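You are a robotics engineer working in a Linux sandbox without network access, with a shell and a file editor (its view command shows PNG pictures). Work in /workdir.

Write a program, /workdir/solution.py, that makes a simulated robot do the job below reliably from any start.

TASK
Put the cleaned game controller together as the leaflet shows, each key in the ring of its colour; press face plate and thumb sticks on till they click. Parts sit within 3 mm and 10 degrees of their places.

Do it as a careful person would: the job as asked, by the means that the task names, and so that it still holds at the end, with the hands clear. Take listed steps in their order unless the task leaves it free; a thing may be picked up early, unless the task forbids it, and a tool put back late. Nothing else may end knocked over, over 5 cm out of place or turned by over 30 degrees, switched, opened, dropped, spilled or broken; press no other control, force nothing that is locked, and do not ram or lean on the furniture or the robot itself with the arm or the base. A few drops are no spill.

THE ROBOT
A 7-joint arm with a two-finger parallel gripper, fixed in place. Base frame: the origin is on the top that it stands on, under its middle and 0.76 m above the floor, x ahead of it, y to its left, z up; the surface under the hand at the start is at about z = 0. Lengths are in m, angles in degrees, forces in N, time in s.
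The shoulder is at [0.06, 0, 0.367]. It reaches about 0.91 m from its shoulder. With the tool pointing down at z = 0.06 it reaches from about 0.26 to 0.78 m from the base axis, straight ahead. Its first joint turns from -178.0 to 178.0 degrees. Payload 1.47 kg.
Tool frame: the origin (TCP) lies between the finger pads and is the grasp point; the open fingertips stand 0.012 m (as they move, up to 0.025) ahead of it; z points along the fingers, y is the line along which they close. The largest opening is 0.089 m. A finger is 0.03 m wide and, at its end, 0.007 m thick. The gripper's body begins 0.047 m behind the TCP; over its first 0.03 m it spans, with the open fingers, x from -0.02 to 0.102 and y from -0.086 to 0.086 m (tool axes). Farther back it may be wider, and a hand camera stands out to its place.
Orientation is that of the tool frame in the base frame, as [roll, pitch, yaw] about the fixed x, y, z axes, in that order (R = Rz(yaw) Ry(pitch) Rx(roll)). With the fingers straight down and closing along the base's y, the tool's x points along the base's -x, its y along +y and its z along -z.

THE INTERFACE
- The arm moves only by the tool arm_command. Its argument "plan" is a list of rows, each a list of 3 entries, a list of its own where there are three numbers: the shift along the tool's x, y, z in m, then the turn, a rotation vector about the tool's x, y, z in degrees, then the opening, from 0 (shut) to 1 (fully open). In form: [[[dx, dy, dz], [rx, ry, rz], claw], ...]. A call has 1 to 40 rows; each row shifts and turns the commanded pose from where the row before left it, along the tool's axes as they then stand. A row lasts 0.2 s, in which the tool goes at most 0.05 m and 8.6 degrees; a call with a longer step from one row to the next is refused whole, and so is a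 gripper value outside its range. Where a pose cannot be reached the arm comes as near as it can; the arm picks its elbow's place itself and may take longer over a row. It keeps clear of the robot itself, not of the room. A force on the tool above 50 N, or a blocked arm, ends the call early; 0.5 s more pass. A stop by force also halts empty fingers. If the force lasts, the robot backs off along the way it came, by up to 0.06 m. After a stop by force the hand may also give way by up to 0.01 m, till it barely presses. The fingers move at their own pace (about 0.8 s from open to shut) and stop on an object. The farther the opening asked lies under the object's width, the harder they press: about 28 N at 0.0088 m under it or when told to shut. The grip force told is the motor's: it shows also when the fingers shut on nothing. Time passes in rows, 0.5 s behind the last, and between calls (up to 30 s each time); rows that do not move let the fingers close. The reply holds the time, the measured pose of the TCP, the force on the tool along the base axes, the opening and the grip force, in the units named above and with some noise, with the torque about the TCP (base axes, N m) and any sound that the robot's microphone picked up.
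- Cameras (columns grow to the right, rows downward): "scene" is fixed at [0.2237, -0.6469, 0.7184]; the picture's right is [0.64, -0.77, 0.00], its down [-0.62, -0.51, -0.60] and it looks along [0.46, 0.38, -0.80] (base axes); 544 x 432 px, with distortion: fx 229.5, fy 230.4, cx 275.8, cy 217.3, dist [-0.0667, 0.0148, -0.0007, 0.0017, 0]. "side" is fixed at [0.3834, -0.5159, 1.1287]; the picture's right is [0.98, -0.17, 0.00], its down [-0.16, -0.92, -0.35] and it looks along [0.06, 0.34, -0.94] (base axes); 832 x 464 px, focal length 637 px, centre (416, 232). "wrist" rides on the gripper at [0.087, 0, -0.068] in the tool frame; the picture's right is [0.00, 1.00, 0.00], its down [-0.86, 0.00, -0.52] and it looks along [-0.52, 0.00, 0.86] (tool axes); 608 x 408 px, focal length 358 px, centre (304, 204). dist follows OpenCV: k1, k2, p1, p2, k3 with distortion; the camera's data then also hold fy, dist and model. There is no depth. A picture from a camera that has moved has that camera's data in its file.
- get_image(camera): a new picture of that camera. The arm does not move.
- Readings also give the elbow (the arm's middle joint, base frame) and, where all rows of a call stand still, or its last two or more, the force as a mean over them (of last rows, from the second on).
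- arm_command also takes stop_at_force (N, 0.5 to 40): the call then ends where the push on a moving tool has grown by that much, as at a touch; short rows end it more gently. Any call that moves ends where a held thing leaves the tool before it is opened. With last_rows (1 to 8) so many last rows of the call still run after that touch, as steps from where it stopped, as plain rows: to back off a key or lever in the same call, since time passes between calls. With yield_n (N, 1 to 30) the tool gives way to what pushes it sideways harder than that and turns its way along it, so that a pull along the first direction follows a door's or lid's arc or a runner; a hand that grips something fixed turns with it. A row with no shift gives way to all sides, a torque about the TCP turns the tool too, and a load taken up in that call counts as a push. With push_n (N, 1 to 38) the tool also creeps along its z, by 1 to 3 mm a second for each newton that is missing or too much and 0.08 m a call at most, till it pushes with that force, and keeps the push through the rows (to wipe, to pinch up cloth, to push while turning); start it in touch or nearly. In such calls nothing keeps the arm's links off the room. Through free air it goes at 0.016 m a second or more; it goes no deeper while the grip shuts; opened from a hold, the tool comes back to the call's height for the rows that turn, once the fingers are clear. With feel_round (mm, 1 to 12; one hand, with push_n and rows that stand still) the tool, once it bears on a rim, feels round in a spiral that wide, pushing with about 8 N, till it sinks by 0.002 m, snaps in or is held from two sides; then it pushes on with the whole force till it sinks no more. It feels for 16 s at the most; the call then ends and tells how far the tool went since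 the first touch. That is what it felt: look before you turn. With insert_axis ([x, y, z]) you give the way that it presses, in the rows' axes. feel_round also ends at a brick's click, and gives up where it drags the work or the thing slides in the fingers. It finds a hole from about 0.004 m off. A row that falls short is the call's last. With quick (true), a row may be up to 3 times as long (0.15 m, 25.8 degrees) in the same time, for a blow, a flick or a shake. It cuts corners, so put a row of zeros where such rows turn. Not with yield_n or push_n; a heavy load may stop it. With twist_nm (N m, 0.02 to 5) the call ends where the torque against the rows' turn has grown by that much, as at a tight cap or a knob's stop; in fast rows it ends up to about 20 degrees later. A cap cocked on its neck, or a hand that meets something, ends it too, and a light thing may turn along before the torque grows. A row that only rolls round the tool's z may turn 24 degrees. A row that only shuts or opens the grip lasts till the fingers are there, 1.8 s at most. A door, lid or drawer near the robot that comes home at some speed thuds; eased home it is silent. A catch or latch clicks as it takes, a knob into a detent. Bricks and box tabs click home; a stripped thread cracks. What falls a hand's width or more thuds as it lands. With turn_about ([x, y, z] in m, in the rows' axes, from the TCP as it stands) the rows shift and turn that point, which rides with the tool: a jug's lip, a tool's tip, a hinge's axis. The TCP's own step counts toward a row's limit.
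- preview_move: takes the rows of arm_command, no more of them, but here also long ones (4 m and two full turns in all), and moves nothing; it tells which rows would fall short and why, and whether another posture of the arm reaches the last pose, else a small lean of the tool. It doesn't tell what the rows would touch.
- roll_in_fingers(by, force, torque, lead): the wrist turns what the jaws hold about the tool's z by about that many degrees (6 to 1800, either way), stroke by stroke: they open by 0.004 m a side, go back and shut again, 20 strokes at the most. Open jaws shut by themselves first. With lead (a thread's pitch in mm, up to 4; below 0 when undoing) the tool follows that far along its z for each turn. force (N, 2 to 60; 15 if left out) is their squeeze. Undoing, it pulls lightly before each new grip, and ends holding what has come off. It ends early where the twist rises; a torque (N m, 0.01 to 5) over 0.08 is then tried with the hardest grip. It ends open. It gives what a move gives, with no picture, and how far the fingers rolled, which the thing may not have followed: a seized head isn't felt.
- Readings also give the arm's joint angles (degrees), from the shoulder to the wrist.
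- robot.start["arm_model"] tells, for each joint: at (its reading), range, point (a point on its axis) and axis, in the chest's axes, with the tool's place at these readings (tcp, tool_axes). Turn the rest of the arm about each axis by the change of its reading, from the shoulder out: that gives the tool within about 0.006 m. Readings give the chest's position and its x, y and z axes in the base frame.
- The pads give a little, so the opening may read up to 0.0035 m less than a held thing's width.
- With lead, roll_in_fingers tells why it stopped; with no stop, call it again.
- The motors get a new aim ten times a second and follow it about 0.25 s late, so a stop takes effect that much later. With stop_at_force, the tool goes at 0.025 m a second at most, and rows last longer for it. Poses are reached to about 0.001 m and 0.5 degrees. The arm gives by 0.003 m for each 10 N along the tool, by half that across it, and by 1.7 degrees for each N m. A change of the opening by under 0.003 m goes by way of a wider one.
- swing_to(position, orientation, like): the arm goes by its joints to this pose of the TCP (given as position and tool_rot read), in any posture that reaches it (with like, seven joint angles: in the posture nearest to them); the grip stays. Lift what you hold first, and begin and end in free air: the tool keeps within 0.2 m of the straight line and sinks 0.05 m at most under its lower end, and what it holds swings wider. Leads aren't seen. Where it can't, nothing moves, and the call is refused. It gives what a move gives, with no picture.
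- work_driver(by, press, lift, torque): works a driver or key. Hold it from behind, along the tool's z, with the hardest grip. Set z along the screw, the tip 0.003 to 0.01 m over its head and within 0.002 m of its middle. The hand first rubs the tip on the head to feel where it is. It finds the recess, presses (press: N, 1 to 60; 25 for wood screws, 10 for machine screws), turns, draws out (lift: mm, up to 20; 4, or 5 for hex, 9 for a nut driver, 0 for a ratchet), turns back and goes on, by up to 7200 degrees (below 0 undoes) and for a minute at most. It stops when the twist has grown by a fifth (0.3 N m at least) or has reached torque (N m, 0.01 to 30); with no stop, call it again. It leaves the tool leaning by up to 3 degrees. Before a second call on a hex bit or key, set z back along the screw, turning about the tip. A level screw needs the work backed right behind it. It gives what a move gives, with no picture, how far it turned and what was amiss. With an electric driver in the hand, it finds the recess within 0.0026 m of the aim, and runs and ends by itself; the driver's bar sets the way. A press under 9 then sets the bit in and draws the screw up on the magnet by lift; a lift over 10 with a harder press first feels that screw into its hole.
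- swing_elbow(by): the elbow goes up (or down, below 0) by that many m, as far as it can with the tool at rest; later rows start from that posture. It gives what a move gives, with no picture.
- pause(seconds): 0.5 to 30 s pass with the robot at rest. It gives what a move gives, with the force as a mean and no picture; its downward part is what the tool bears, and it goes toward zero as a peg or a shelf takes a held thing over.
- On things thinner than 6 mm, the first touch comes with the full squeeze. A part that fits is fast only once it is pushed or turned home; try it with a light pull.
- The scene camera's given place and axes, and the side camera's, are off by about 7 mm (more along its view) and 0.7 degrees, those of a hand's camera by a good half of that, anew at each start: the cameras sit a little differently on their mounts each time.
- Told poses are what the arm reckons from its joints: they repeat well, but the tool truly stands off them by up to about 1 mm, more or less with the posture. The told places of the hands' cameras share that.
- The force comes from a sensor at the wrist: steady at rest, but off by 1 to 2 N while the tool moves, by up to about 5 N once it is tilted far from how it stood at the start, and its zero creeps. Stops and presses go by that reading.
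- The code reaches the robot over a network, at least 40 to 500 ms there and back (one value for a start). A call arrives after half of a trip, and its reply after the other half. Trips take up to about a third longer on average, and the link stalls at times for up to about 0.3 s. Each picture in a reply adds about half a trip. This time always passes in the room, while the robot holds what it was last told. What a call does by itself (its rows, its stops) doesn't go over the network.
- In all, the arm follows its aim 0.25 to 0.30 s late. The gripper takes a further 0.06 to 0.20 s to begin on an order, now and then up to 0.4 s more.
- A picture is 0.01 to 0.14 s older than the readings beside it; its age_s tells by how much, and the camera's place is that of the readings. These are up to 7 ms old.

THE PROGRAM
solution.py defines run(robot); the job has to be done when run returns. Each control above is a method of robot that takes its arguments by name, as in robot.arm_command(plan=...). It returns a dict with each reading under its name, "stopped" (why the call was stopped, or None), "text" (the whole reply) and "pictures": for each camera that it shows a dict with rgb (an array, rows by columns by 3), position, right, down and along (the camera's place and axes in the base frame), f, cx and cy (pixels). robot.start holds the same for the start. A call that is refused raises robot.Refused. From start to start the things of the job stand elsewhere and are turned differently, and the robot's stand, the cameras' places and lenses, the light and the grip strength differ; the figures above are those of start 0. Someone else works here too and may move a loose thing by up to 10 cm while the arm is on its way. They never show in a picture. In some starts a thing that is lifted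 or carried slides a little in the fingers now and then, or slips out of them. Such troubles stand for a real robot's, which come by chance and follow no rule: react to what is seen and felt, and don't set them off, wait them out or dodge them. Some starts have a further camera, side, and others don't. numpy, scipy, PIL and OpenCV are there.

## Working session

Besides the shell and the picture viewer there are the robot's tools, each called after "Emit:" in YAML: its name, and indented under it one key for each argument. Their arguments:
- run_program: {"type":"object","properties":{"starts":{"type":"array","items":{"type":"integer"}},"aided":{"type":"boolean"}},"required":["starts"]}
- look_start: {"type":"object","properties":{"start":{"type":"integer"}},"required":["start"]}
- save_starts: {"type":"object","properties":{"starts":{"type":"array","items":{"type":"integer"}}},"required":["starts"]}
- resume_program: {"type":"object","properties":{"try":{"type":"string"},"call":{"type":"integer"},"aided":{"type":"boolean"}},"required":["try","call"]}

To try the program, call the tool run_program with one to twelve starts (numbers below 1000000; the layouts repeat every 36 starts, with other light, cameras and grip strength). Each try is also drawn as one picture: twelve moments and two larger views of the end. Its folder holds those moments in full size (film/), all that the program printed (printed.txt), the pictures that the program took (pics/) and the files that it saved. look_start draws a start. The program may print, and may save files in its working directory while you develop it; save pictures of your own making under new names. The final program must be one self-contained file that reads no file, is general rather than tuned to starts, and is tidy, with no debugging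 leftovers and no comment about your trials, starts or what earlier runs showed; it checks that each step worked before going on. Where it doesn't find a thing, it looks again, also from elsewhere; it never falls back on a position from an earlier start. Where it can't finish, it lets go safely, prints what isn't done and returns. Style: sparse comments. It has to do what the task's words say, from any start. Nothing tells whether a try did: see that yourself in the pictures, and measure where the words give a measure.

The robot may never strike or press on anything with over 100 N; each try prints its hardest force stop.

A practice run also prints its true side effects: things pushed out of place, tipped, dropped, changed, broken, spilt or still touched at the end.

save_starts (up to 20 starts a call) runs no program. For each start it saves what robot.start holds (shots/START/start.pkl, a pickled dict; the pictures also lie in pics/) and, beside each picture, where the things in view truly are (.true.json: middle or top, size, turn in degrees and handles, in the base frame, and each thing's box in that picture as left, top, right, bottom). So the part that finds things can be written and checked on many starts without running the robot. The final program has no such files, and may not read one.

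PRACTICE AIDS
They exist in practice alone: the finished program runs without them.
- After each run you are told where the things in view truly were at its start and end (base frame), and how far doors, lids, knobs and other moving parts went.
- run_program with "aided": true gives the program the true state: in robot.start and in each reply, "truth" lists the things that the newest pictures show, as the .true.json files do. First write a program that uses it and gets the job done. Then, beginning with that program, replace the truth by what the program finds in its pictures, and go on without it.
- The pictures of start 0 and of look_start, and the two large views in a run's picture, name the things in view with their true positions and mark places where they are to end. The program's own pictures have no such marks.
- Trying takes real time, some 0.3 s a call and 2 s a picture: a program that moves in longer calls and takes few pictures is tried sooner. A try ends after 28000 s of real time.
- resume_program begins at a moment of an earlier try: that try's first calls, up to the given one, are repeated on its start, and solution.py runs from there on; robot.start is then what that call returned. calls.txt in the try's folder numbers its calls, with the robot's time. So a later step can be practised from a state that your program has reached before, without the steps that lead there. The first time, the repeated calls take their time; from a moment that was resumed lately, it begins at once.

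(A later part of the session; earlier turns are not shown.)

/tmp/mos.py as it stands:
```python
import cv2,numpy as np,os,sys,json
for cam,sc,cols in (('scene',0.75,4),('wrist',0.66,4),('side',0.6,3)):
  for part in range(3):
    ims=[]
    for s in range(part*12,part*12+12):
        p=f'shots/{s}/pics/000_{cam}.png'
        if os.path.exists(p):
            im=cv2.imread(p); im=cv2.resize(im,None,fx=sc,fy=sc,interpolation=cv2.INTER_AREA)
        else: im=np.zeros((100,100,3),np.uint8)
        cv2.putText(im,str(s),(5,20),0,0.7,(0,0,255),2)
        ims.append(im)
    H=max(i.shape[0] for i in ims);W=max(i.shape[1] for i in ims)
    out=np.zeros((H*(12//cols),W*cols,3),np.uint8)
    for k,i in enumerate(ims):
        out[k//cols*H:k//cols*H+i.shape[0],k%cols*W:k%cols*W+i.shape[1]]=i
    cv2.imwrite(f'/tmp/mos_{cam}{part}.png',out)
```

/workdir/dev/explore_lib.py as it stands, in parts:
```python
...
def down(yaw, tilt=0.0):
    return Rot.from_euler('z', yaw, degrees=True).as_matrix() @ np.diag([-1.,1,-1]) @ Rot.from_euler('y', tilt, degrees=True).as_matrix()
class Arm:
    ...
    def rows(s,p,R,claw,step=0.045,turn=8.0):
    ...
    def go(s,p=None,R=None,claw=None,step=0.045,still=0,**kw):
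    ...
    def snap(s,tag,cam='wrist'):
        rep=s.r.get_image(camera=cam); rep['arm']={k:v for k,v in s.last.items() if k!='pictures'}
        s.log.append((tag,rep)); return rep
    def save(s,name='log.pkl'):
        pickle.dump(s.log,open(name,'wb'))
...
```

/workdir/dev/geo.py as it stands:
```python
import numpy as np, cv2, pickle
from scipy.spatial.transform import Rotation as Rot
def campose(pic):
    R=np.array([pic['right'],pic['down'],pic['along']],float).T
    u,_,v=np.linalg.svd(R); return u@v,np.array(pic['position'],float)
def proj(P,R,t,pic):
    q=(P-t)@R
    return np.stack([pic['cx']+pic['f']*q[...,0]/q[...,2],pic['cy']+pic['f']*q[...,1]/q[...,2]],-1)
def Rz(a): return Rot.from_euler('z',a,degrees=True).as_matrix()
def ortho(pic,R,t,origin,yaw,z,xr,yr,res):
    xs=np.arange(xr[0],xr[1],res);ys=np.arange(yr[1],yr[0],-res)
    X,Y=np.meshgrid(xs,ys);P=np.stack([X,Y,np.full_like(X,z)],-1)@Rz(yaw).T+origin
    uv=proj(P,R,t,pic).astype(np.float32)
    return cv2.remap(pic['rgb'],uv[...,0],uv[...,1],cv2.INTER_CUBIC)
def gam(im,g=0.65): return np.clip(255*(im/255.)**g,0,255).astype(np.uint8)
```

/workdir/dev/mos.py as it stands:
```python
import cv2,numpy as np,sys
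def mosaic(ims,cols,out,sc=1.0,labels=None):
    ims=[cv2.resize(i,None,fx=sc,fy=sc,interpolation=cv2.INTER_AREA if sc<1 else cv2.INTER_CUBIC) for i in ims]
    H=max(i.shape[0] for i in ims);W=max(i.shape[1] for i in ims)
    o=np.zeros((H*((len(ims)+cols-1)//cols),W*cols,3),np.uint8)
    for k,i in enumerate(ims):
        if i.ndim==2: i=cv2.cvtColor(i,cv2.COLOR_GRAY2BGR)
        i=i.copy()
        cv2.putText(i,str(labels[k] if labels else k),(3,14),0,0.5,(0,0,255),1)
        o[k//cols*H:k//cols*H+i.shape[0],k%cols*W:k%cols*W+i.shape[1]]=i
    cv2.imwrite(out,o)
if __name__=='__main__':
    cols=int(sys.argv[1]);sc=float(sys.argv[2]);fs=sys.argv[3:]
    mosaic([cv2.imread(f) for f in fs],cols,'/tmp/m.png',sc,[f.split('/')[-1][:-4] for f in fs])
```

View /tmp/m.png

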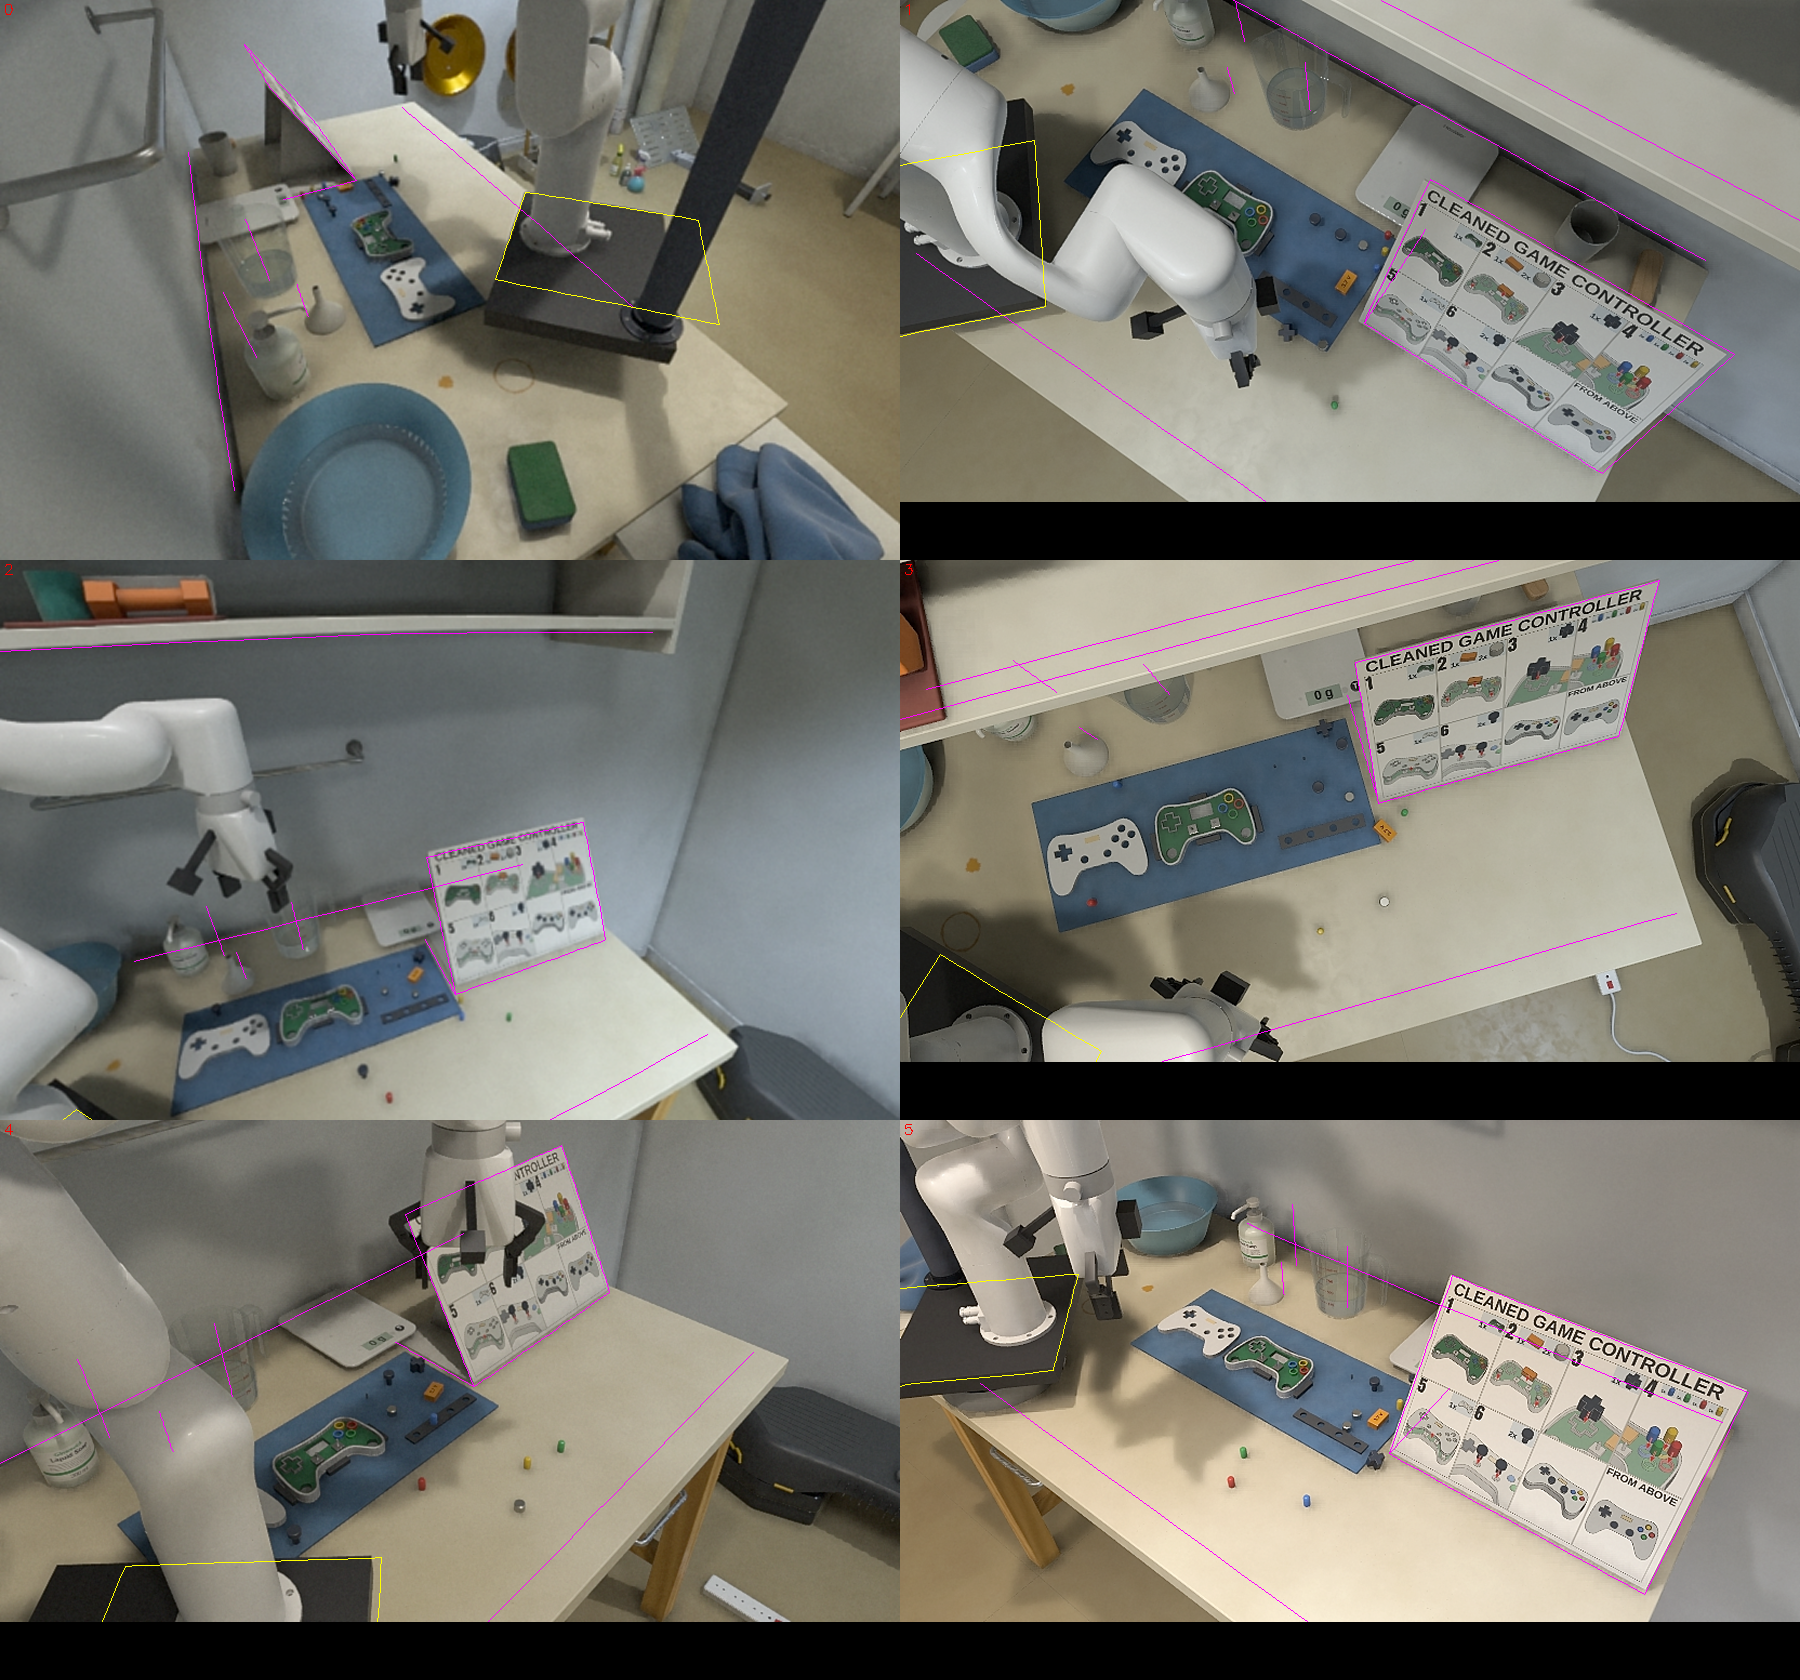

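```bash
cd /workdir; cat > dev/handfit.py <<'E'
import sys; sys.path.insert(0,'dev')
from geo import *
from mos import mosaic
import itertools
def pj(P,pic):
    R,t=campose(pic);q=(P-t)@R
    K=np.array([[pic['f'],0,pic['cx']],[0,pic.get('fy',pic['f']),pic['cy']],[0,0,1]])
    return cv2.projectPoints(q.reshape(-1,1,3),np.zeros(3),np.zeros(3),K,np.array(pic.get('dist',np.zeros(5))))[0][:,0]
def line(im,pic,A,B,col,S):
    uv=pj(np.linspace(A,B,8),pic); cv2.polylines(im,[np.round((uv+.5)*S).astype(np.int32)],False,col,1)
def box(im,pic,b,R,p,col,S):
    C=list(itertools.product(b[0:2],b[2:4],b[4:6]))
    for a,c in itertools.combinations(C,2):
        if sum(x!=y for x,y in zip(a,c))==1: line(im,pic,R@np.array(a)/1000+p,R@np.array(c)/1000+p,col,S)
B=[(-16,16,44,56,-40,12),(-16,16,-56,-44,-40,12),(-38,38,-52,52,-150,-62),(74,112,-15,15,-100,-62),(-70,-38,-24,24,-140,-105),(-45,45,-45,45,-290,-150),(-16,16,-86,86,-100,-40)]
ims=[]
for s,cam in ((26,'side'),(27,'side'),(17,'scene'),(18,'scene'),(33,'side'),(14,'side'),(35,'side'),(13,'side')):
    d=pickle.load(open(f'/workdir/shots/{s}/start.pkl','rb'));pic=d['pictures'][cam]
    R=Rot.from_euler('xyz',d['tool_rot'],degrees=True).as_matrix();p=np.array(d['position'])
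    c=p+R@[0,0,-.09];S=1500*np.linalg.norm(c-pic['position'])/pic['f']
    im=cv2.resize(gam(pic['rgb'],.7)[...,::-1],None,fx=S,fy=S,interpolation=cv2.INTER_CUBIC)
    for k,b in enumerate(B): box(im,pic,b,R,p,[(255,0,255),(0,255,255),(0,255,0)][k%3],S)
    u=(pj(c[None],pic)[0]+.5)*S
    ims.append(cv2.getRectSubPix(im,(420,460),(float(u[0]),float(u[1]))))
mosaic(ims,4,'/tmp/m.png')
ims=[]
for s,cam in ((14,'scene'),(0,'side'),(27,'side'),(9,'scene')):
    d=pickle.load(open(f'/workdir/shots/{s}/start.pkl','rb'));pic=d['pictures'][cam]
    c=np.array([0,0,.08]);S=900*np.linalg.norm(c-pic['position'])/pic['f']
    im=cv2.resize(gam(pic['rgb'],.6)[...,::-1],None,fx=S,fy=S,interpolation=cv2.INTER_CUBIC)
    box(im,pic,(-150,140,-170,170,70,100),np.eye(3),np.zeros(3),(0,255,255),S)
    u=(pj(c[None],pic)[0]+.5)*S
    ims.append(cv2.getRectSubPix(im,(420,460),(float(u[0]),float(u[1]))))
mosaic(ims,4,'/tmp/m2.png')
cv2.imwrite('/tmp/m.png',np.vstack([cv2.imread('/tmp/m.png'),cv2.imread('/tmp/m2.png')]))
E
python3 dev/handfit.py
```

```text
(no output)
```

View /tmp/m.png

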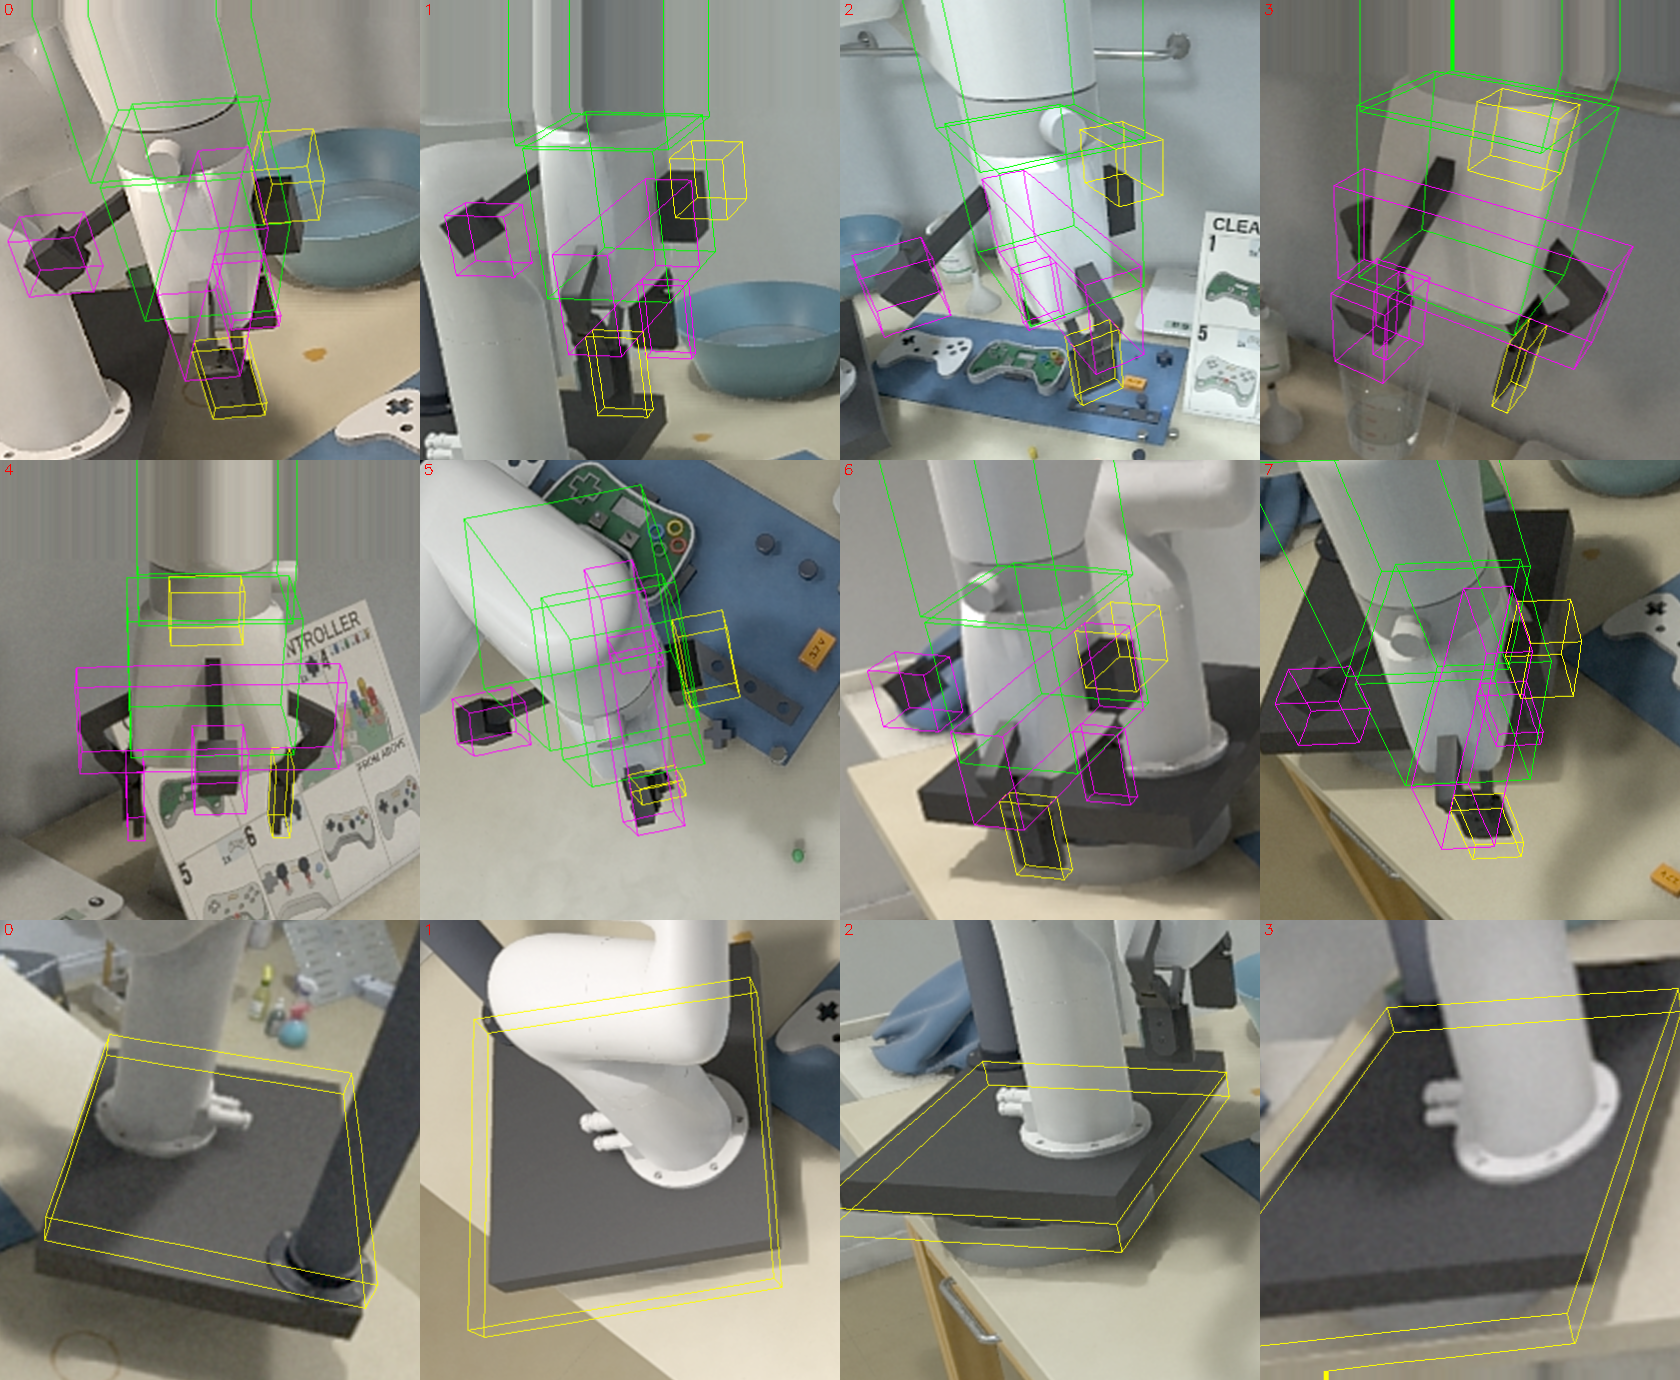

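```bash
cd /workdir; cat > /tmp/body.py <<'E'
def run(robot):
    a=Arm(robot)
    a.go([0.36,-0.05,0.2],down(90)); a.go(R=down(180))
    print(robot.swing_elbow(by=0.1)['text'])
    def prev(p,R):
        p=np.array(p);rows=a.rows(p,R,1.0)
        t=robot.preview_move(plan=rows); return {k:v for k,v in t.items() if k in('text',)}
    for p in ([0.22,0.117,0.03],[0.222,-0.057,0.035],[0.256,0.011,0.03],[0.211,-0.204,0.03]):
        for yaw,tl in ((135,0),(225,0),(270,0),(180,-15),(180,15)):
            print(p,yaw,tl,prev(p,down(yaw,tl))['text'].replace('\n',' | ')[:420])
    a.go([0.256,0.011,0.12],down(135),claw=0.8); a.go([0.256,0.011,0.06],still=2);a.snap('a','side');a.go([0.256,0.011,0.12])
    a.go([0.22,0.117,0.12],down(135)); a.go([0.22,0.117,0.06],still=2);a.snap('a','side');a.go([0.22,0.117,0.12])
    a.go([0.222,-0.057,0.12],down(180),claw=0.3); a.go([0.222,-0.057,0.06],still=2);a.snap('a','side');a.go([0.222,-0.057,0.12])
    a.go([0.40,-0.10,0.12],down(135))
    print(robot.swing_elbow(by=0.1)['joint angles'])
    P=np.array([0.40,-0.10,0.09])
    a.go(P,still=2)
    for d in ([.5,0,0],[.5,0,0],[-.5,0,0],[-.5,0,0],[0,.3,0],[0,.3,0],[0,-.3,0],[0,-.3,0],[0,0,-3],[0,0,-3],[0,0,-3],[0,0,3],[0,0,3],[0,0,-6]):
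        a.go(a.cp+np.array(d)/1000)
        a.go(still=2)
    a.save()
E
cat dev/explore_lib.py /tmp/body.py > solution.py
```

```text
(no output)
```

Emit:
run_program:
  starts: [35]

```text
start 35: the program ran to its end; ended at 73 s after 66 calls; force stops 0; side effects: none; picture: runs/006_start35/film.png
truly, at the start (base frame, m): rumble motor middle [0.222, -0.057, 0.013], turned 26.0 degrees; rumble motor middle [0.283, -0.369, 0.007], turned -100.0 degrees; orange battery middle [0.514, -0.278, 0.013], turned 29.0 degrees; yellow push key middle [0.441, -0.344, 0.005], turned -49.0 degrees; red push key middle [0.274, -0.293, 0.01], turned -83.0 degrees; green push key middle [0.557, -0.233, 0.016], turned 47.0 degrees; blue push key middle [0.363, -0.378, 0.01], turned 65.0 degrees; cross key middle [0.613, -0.207, 0.016], turned -9.0 degrees; face plate middle [0.256, 0.011, 0.011], turned -45.0 degrees; thumb stick middle [0.391, -0.322, 0.012], turned 152.0 degrees; thumb stick middle [0.384, -0.417, 0.012], turned -8.0 degrees
truly, at the end (base frame, m): 
-102  158  -75   41  120] 
go [342.  -58.9  89.5] err [-58.   40.8  -0.5] [-0.  -0.3 34.9] F [0.3, 0.0, -0.1] w 0.0265 0.1 t 55.7 None [  74  -40 -102  158  -75   41  120] {'mean force': [0.19, -0.08, -0.1]}
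go [342.  -58.9  89.5] err [-58.   41.1  -0.5] [-0.  -0.3 34.9] F [0.3, -0.1, 0.0] w 0.0265 0.0 t 56.7 None [  74  -40 -102  158  -75   41  120] 
go [342.  -58.9  89.5] err [-58.   41.1  -0.5] [-0.  -0.3 34.9] F [0.2, -0.1, -0.1] w 0.0265 0.1 t 58.1 None [  74  -40 -102  158  -75   41  120] {'mean force': [0.21, -0.02, -0.06]}
go [341.5 -59.   87.3] err [-58.5  41.    0.3] [-0.  -0.3 34.9] F [0.1, 0.0, 0.1] w 0.0265 0.0 t 59.2 None [  74  -40 -103  158  -76   40  120] 
go [341.5 -59.   87.3] err [-58.5  41.    0.3] [-0.  -0.3 34.9] F [0.2, 0.2, 0.0] w 0.0265 0.0 t 60.7 None [  74  -40 -103  158  -76   40  120] {'mean force': [0.13, 0.22, -0.06]}
go [341.6 -58.9  84.1] err [-58.4  41.1   0.1] [-0.  -0.3 34.9] F [0.0, 0.1, -0.1] w 0.0265 0.2 t 61.7 None [  75  -40 -104  158  -77   40  121] 
go [341.6 -59.   84.2] err [-58.4  41.    0.2] [-0.  -0.3 34.9] F [0.0, 0.0, -0.1] w 0.0265 0.1 t 63.1 None [  75  -40 -104  158  -77   40  121] {'mean force': [-0.01, 0.03, -0.02]}
go [341.4 -58.8  81.1] err [-58.6  41.2   0.1] [-0.  -0.3 34.9] F [0.4, 0.1, -0.4] w 0.0265 0.1 t 64.2 None [  76  -40 -105  158  -78   40  121] 
go [341.4 -58.8  80.9] err [-58.6  41.2  -0.1] [-0.  -0.3 34.9] F [-0.1, 0.0, 0.1] w 0.0265 0.1 t 65.6 None [  76  -41 -105  158  -78   40  121] {'mean force': [-0.12, 0.03, 0.03]}
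go [341.4 -58.9  83.7] err [-58.6  41.1  -0.3] [-0.  -0.2 34.9] F [0.1, 0.0, -0.4] w 0.0265 0.0 t 66.8 None [  76  -40 -104  158  -77   40  121] 
go [341.4 -58.8  83.7] err [-58.6  41.2  -0.3] [-0.  -0.3 34.9] F [0.0, 0.0, -0.2] w 0.0265 0.1 t 68.2 None [  76  -40 -104  158  -77   40  121] {'mean force': [0.05, 0.05, -0.24]}
go [341.7 -59.   87.2] err [-58.3  41.    0.2] [-0.  -0.2 34.9] F [0.2, 0.1, -0.2] w 0.0265 0.1 t 69.2 None [  74  -40 -103  158  -76   40  120] 
go [341.7 -58.9  87.1] err [-58.3  41.1   0.1] [-0.  -0.3 34.9] F [0.1, 0.0, -0.3] w 0.0265 0.2 t 70.7 None [  74  -40 -103  158  -76   40  120] {'mean force': [0.15, -0.02, -0.27]}
go [341.6 -59.   80.9] err [-58.4  41.   -0.1] [-0.  -0.3 34.9] F [-0.1, 0.1, 0.0] w 0.0265 0.0 t 71.7 None [  76  -40 -105  158  -78   40  121] 
go [341.6 -59.   81.1] err [-58.4  41.    0.1] [-0.  -0.3 34.9] F [0.0, 0.0, -0.2] w 0.0265 0.0 t 73.2 None [  76  -40 -105  158  -78   40  121] {'mean force': [0.01, -0.01, -0.08]}
```

```bash
cd /workdir; head -62 runs/006_start35/printed.txt | cut -c1-470 | grep -v "^chest\|^moment\|^width\|^grip\|^contact"
```

```text
go [359.9 -50.6 199.5] err [-0.1 -0.6 -0.5] [0.2 0.1 0.1] F [0.0, 0.0, -0.1] w 0.0887 0.1 t 3.9 None [-29 -21  21 160  11  40  72] 
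go [360.2 -50.7 199.2] err [ 0.2 -0.7 -0.8] [0.1 0.1 0.1] F [0.0, 0.0, -0.1] w 0.0887 0.0 t 7.1 None [-15 -20   6 160   3  40 -12] 
time: 8.2
position: [0.36, -0.051, 0.2004]
tool_rot: [-179.9, -0.1, -0.1]
joint angles: [-15.2, -20.1, 5.9, 160.2, 3.3, 39.8, -12.1]
elbow: [0.011, 0.0193, 0.6599]
out of reach, approached as far as the arm can: row 1
[0.22, 0.117, 0.03] 135 0 every row is in reach
[0.22, 0.117, 0.03] 225 0 every row is in reach
[0.22, 0.117, 0.03] 270 0 would fall short: row 12 (row 12: the arm would meet the robot's body; short by 0.01 m and 3.0 degrees; no clear posture reaches the last pose from here; it does with the tool turned by [0.0, 15.0, 0.0] degrees about the base axes)
[0.22, 0.117, 0.03] 180 -15 every row is in reach
[0.22, 0.117, 0.03] 180 15 every row is in reach
[0.222, -0.057, 0.035] 135 0 every row is in reach
[0.222, -0.057, 0.035] 225 0 every row is in reach
[0.222, -0.057, 0.035] 270 0 would fall short: row 12 (row 12: the arm would meet the robot's body; short by 0.004 m and 2.0 degrees; no clear posture reaches the last pose from here; it does with the tool turned by [0.0, 15.0, 0.0] degrees about the base axes)
[0.222, -0.057, 0.035] 180 -15 every row is in reach
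[0.222, -0.057, 0.035] 180 15 every row is in reach
[0.256, 0.011, 0.03] 135 0 every row is in reach
[0.256, 0.011, 0.03] 225 0 every row is in reach
[0.256, 0.011, 0.03] 270 0 every row is in reach
[0.256, 0.011, 0.03] 180 -15 every row is in reach
[0.256, 0.011, 0.03] 180 15 every row is in reach
[0.211, -0.204, 0.03] 135 0 every row is in reach
[0.211, -0.204, 0.03] 225 0 every row is in reach
[0.211, -0.204, 0.03] 270 0 every row is in reach
[0.211, -0.204, 0.03] 180 -15 every row is in reach
[0.211, -0.204, 0.03] 180 15 every row is in reach
go [255.2  10.  119.9] err [-0.8 -1.  -0.1] [-0.1  0.1  0.2] F [-0.1, -0.3, -0.1] w 0.0707 0.0 t 17.7 None [ 30 -31 -47 181 -48  30  77] 
go [255.5  10.4  60.3] err [-0.5 -0.6  0.3] [-0.2  0.1  0.1] F [-0.2, -0.2, 0.0] w 0.0707 0.0 t 19.6 None [ 24   6 -32 180 -33  -5  70] {'mean force': [0.11, 0.17, -0.06]}
go [255.8   9.8 119.7] err [-0.2 -1.2 -0.3] [0.1 0.1 0.1] F [0.2, -0.3, -0.3] w 0.0707 0.0 t 21.4 None [ 29 -31 -47 181 -48  30  76] 
go [219.7 115.5 120.3] err [-0.3 -1.5  0.3] [-0.1  0.1  0.1] F [0.1, 0.2, 0.0] w 0.0707 0.1 t 23.6 None [ 82 -49 -73 178 -72  50 124] 
go [220.  116.3  60.5] err [ 0.  -0.7  0.5] [-0.1 -0.   0.1] F [0.0, 0.0, 0.0] w 0.0707 0.1 t 25.3 None [ 112  -36 -108  171  -95   34  142] {'mean force': [0.13, 0.02, -0.87]}
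go [220.1 117.2 120.3] err [0.1 0.2 0.3] [-0.1 -0.   0.1] F [0.1, 0.0, -0.2] w 0.0707 0.0 t 27.8 None [ 81 -45 -71 178 -69  46 123] 
go [220.   78.9 119.9] err [-2.000e+00  1.359e+02 -1.000e-01] [ 0.2  0.2 35. ] F [0.0, 0.1, -0.2] w 0.0265 0.0 t 30.0 None [ 69 -69 -81 181 -82  69 105] {'out of reach, approached as far as the arm can': "row 2 (row 2: the arm would meet the robot's body; short by 0.02 m and 5.0 degrees)"}
go [220.   78.5  59.9] err [-2.000e+00  1.355e+02 -1.000e-01] [ 0.2  0.2 35. ] F [0.4, -0.1, 0.1] w 0.0265 0.1 t 31.6 None [  85  -61 -107  176 -105   60  116] {'mean force': [0.4, 0.05, -0.85]}
go [220.6  79.1 119.8] err [ -1.4 136.1  -0.2] [ 0.3  0.2 35. ] F [0.1, 0.1, -0.3] w 0.0265 0.0 t 33.3 None [ 69 -69 -81 181 -82  68 105] 
go [341.6 -59.2 120.3] err [-58.4  40.8   0.3] [-0.1 -0.4 35. ] F [0.4, -0.5, -0.1] w 0.0265 0.2 t 35.4 None [ 65 -66 -90 158 -81  68 121] 
[64.1, -42.1, -89.5, 159.9, -68.3, 46.0, 115.1]
go [340.8 -58.7  89.6] err [-59.2  41.3  -0.4] [-0.  -0.2 34.9] F [-0.1, -0.1, -0.3] w 0.0265 0.0 t 38.3 None [  73  -40 -102  159  -76   41  120] {'mean force': [0.34, -0.06, -0.75]}
go [342.  -58.9  89.5] err [-58.5  41.1  -0.5] [-0.  -0.3 34.9] F [0.1, -0.2, -0.1] w 0.0265 0.1 t 39.4 None [  74  -40 -102  158  -75   41  120] 
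go [342.  -58.9  89.5] err [-58.5  41.1  -0.5] [-0.  -0.3 34.9] F [0.0, -0.1, -0.2] w 0.0265 0.0 t 40.8 None [  74  -40 -102  158  -75   41  120] {'mean force': [0.16, -0.05, -0.16]}
go [342.  -58.9  89.5] err [-59.   41.1  -0.5] [-0.  -0.3 34.9] F [0.1, -0.1, -0.2] w 0.0265 0.1 t 41.8 None [  74  -40 -102  158  -75   41  120] 
go [342.  -58.9  89.5] err [-59.   41.1  -0.5] [-0.  -0.3 34.9] F [0.2, -0.2, -0.1] w 0.0265 0.0 t 43.2 None [  74  -40 -102  158  -75   41  120] {'mean force': [0.16, -0.13, -0.19]}
go [342.  -58.9  89.5] err [-58.5  41.1  -0.5] [-0.  -0.3 34.9] F [0.1, 0.0, -0.2] w 0.0265 0.0 t 44.3 None [  74  -40 -102  158  -75   41  120] 
go [342.  -58.9  89.5] err [-58.5  41.1  -0.5] [-0.  -0.3 34.9] F [0.1, -0.1, -0.1] w 0.0265 0.1 t 45.8 None [  74  -40 -102  158  -75   41  120] {'mean force': [0.13, -0.12, -0.1]}
go [342.  -58.9  89.5] err [-58.   41.1  -0.5] [-0.  -0.3 34.9] F [0.2, -0.2, -0.1] w 0.0265 0.1 t 46.8 None [  74  -40 -102  158  -75   41  120] 
go [342.  -58.9  89.5] err [-58.   41.1  -0.5] [-0.  -0.3 34.9] F [0.2, -0.1, -0.1] w 0.0265 0.1 t 48.3 None [  74  -40 -102  158  -75   41  120] {'mean force': [0.15, -0.1, -0.13]}
go [342.  -58.9  89.5] err [-58.   40.8  -0.5] [-0.  -0.3 34.9] F [0.2, -0.2, -0.1] w 0.0265 0.0 t 49.3 None [  74  -40 -102  158  -75   41  120] 
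go [342.  -58.9  89.5] err [-58.   40.8  -0.5] [-0.  -0.3 34.9] F [0.1, 0.0, -0.1] w 0.0265 0.0 t 50.8 None [  74  -40 -102  158  -75   41  120] {'mean force': [0.16, -0.16, -0.04]}
go [342.  -58.9  89.5] err [-58.   40.5  -0.5] [-0.  -0.3 34.9] F [0.1, -0.1, -0.1] w 0.0265 0.1 t 51.8 None [  74  -40 -102  158  -75   41  120] 
go [342.  -58.9  89.5] err [-58.   40.5  -0.5] [-0.  -0.3 34.9] F [0.3, 0.1, 0.0] w 0.0265 0.0 t 53.2 None [  74  -40 -102  158  -75   41  120] {'mean force': [0.24, -0.06, -0.02]}
go [342.  -58.9  89.5] err [-58.   40.8  -0.5] [-0.  -0.3 34.9] F [0.2, 0.0, -0.1] w 0.0265 0.1 t 54.2 None [  74  -40 -102  158  -75   41  120] 
go [342.  -58.9  89.5] err [-58.   40.8  -0.5] [-0.  -0.3 34.9] F [0.3, 0.0, -0.1] w 0.0265 0.1 t 55.7 None [  74  -40 -102  158  -75   41  120] {'mean force': [0.19, -0.08, -0.1]}
go [342.  -58.9  89.5] err [-58.   41.1  -0.5] [-0.  -0.3 34.9] F [0.3, -0.1, 0.0] w 0.0265 0.0 t 56.7 None [  74  -40 -102  158  -75   41  120] 
go [342.  -58.9  89.5] err [-58.   41.1  -0.5] [-0.  -0.3 34.9] F [0.2, -0.1, -0.1] w 0.0265 0.1 t 58.1 None [  74  -40 -102  158  -75   41  120] {'mean force': [0.21, -0.02, -0.06]}
```

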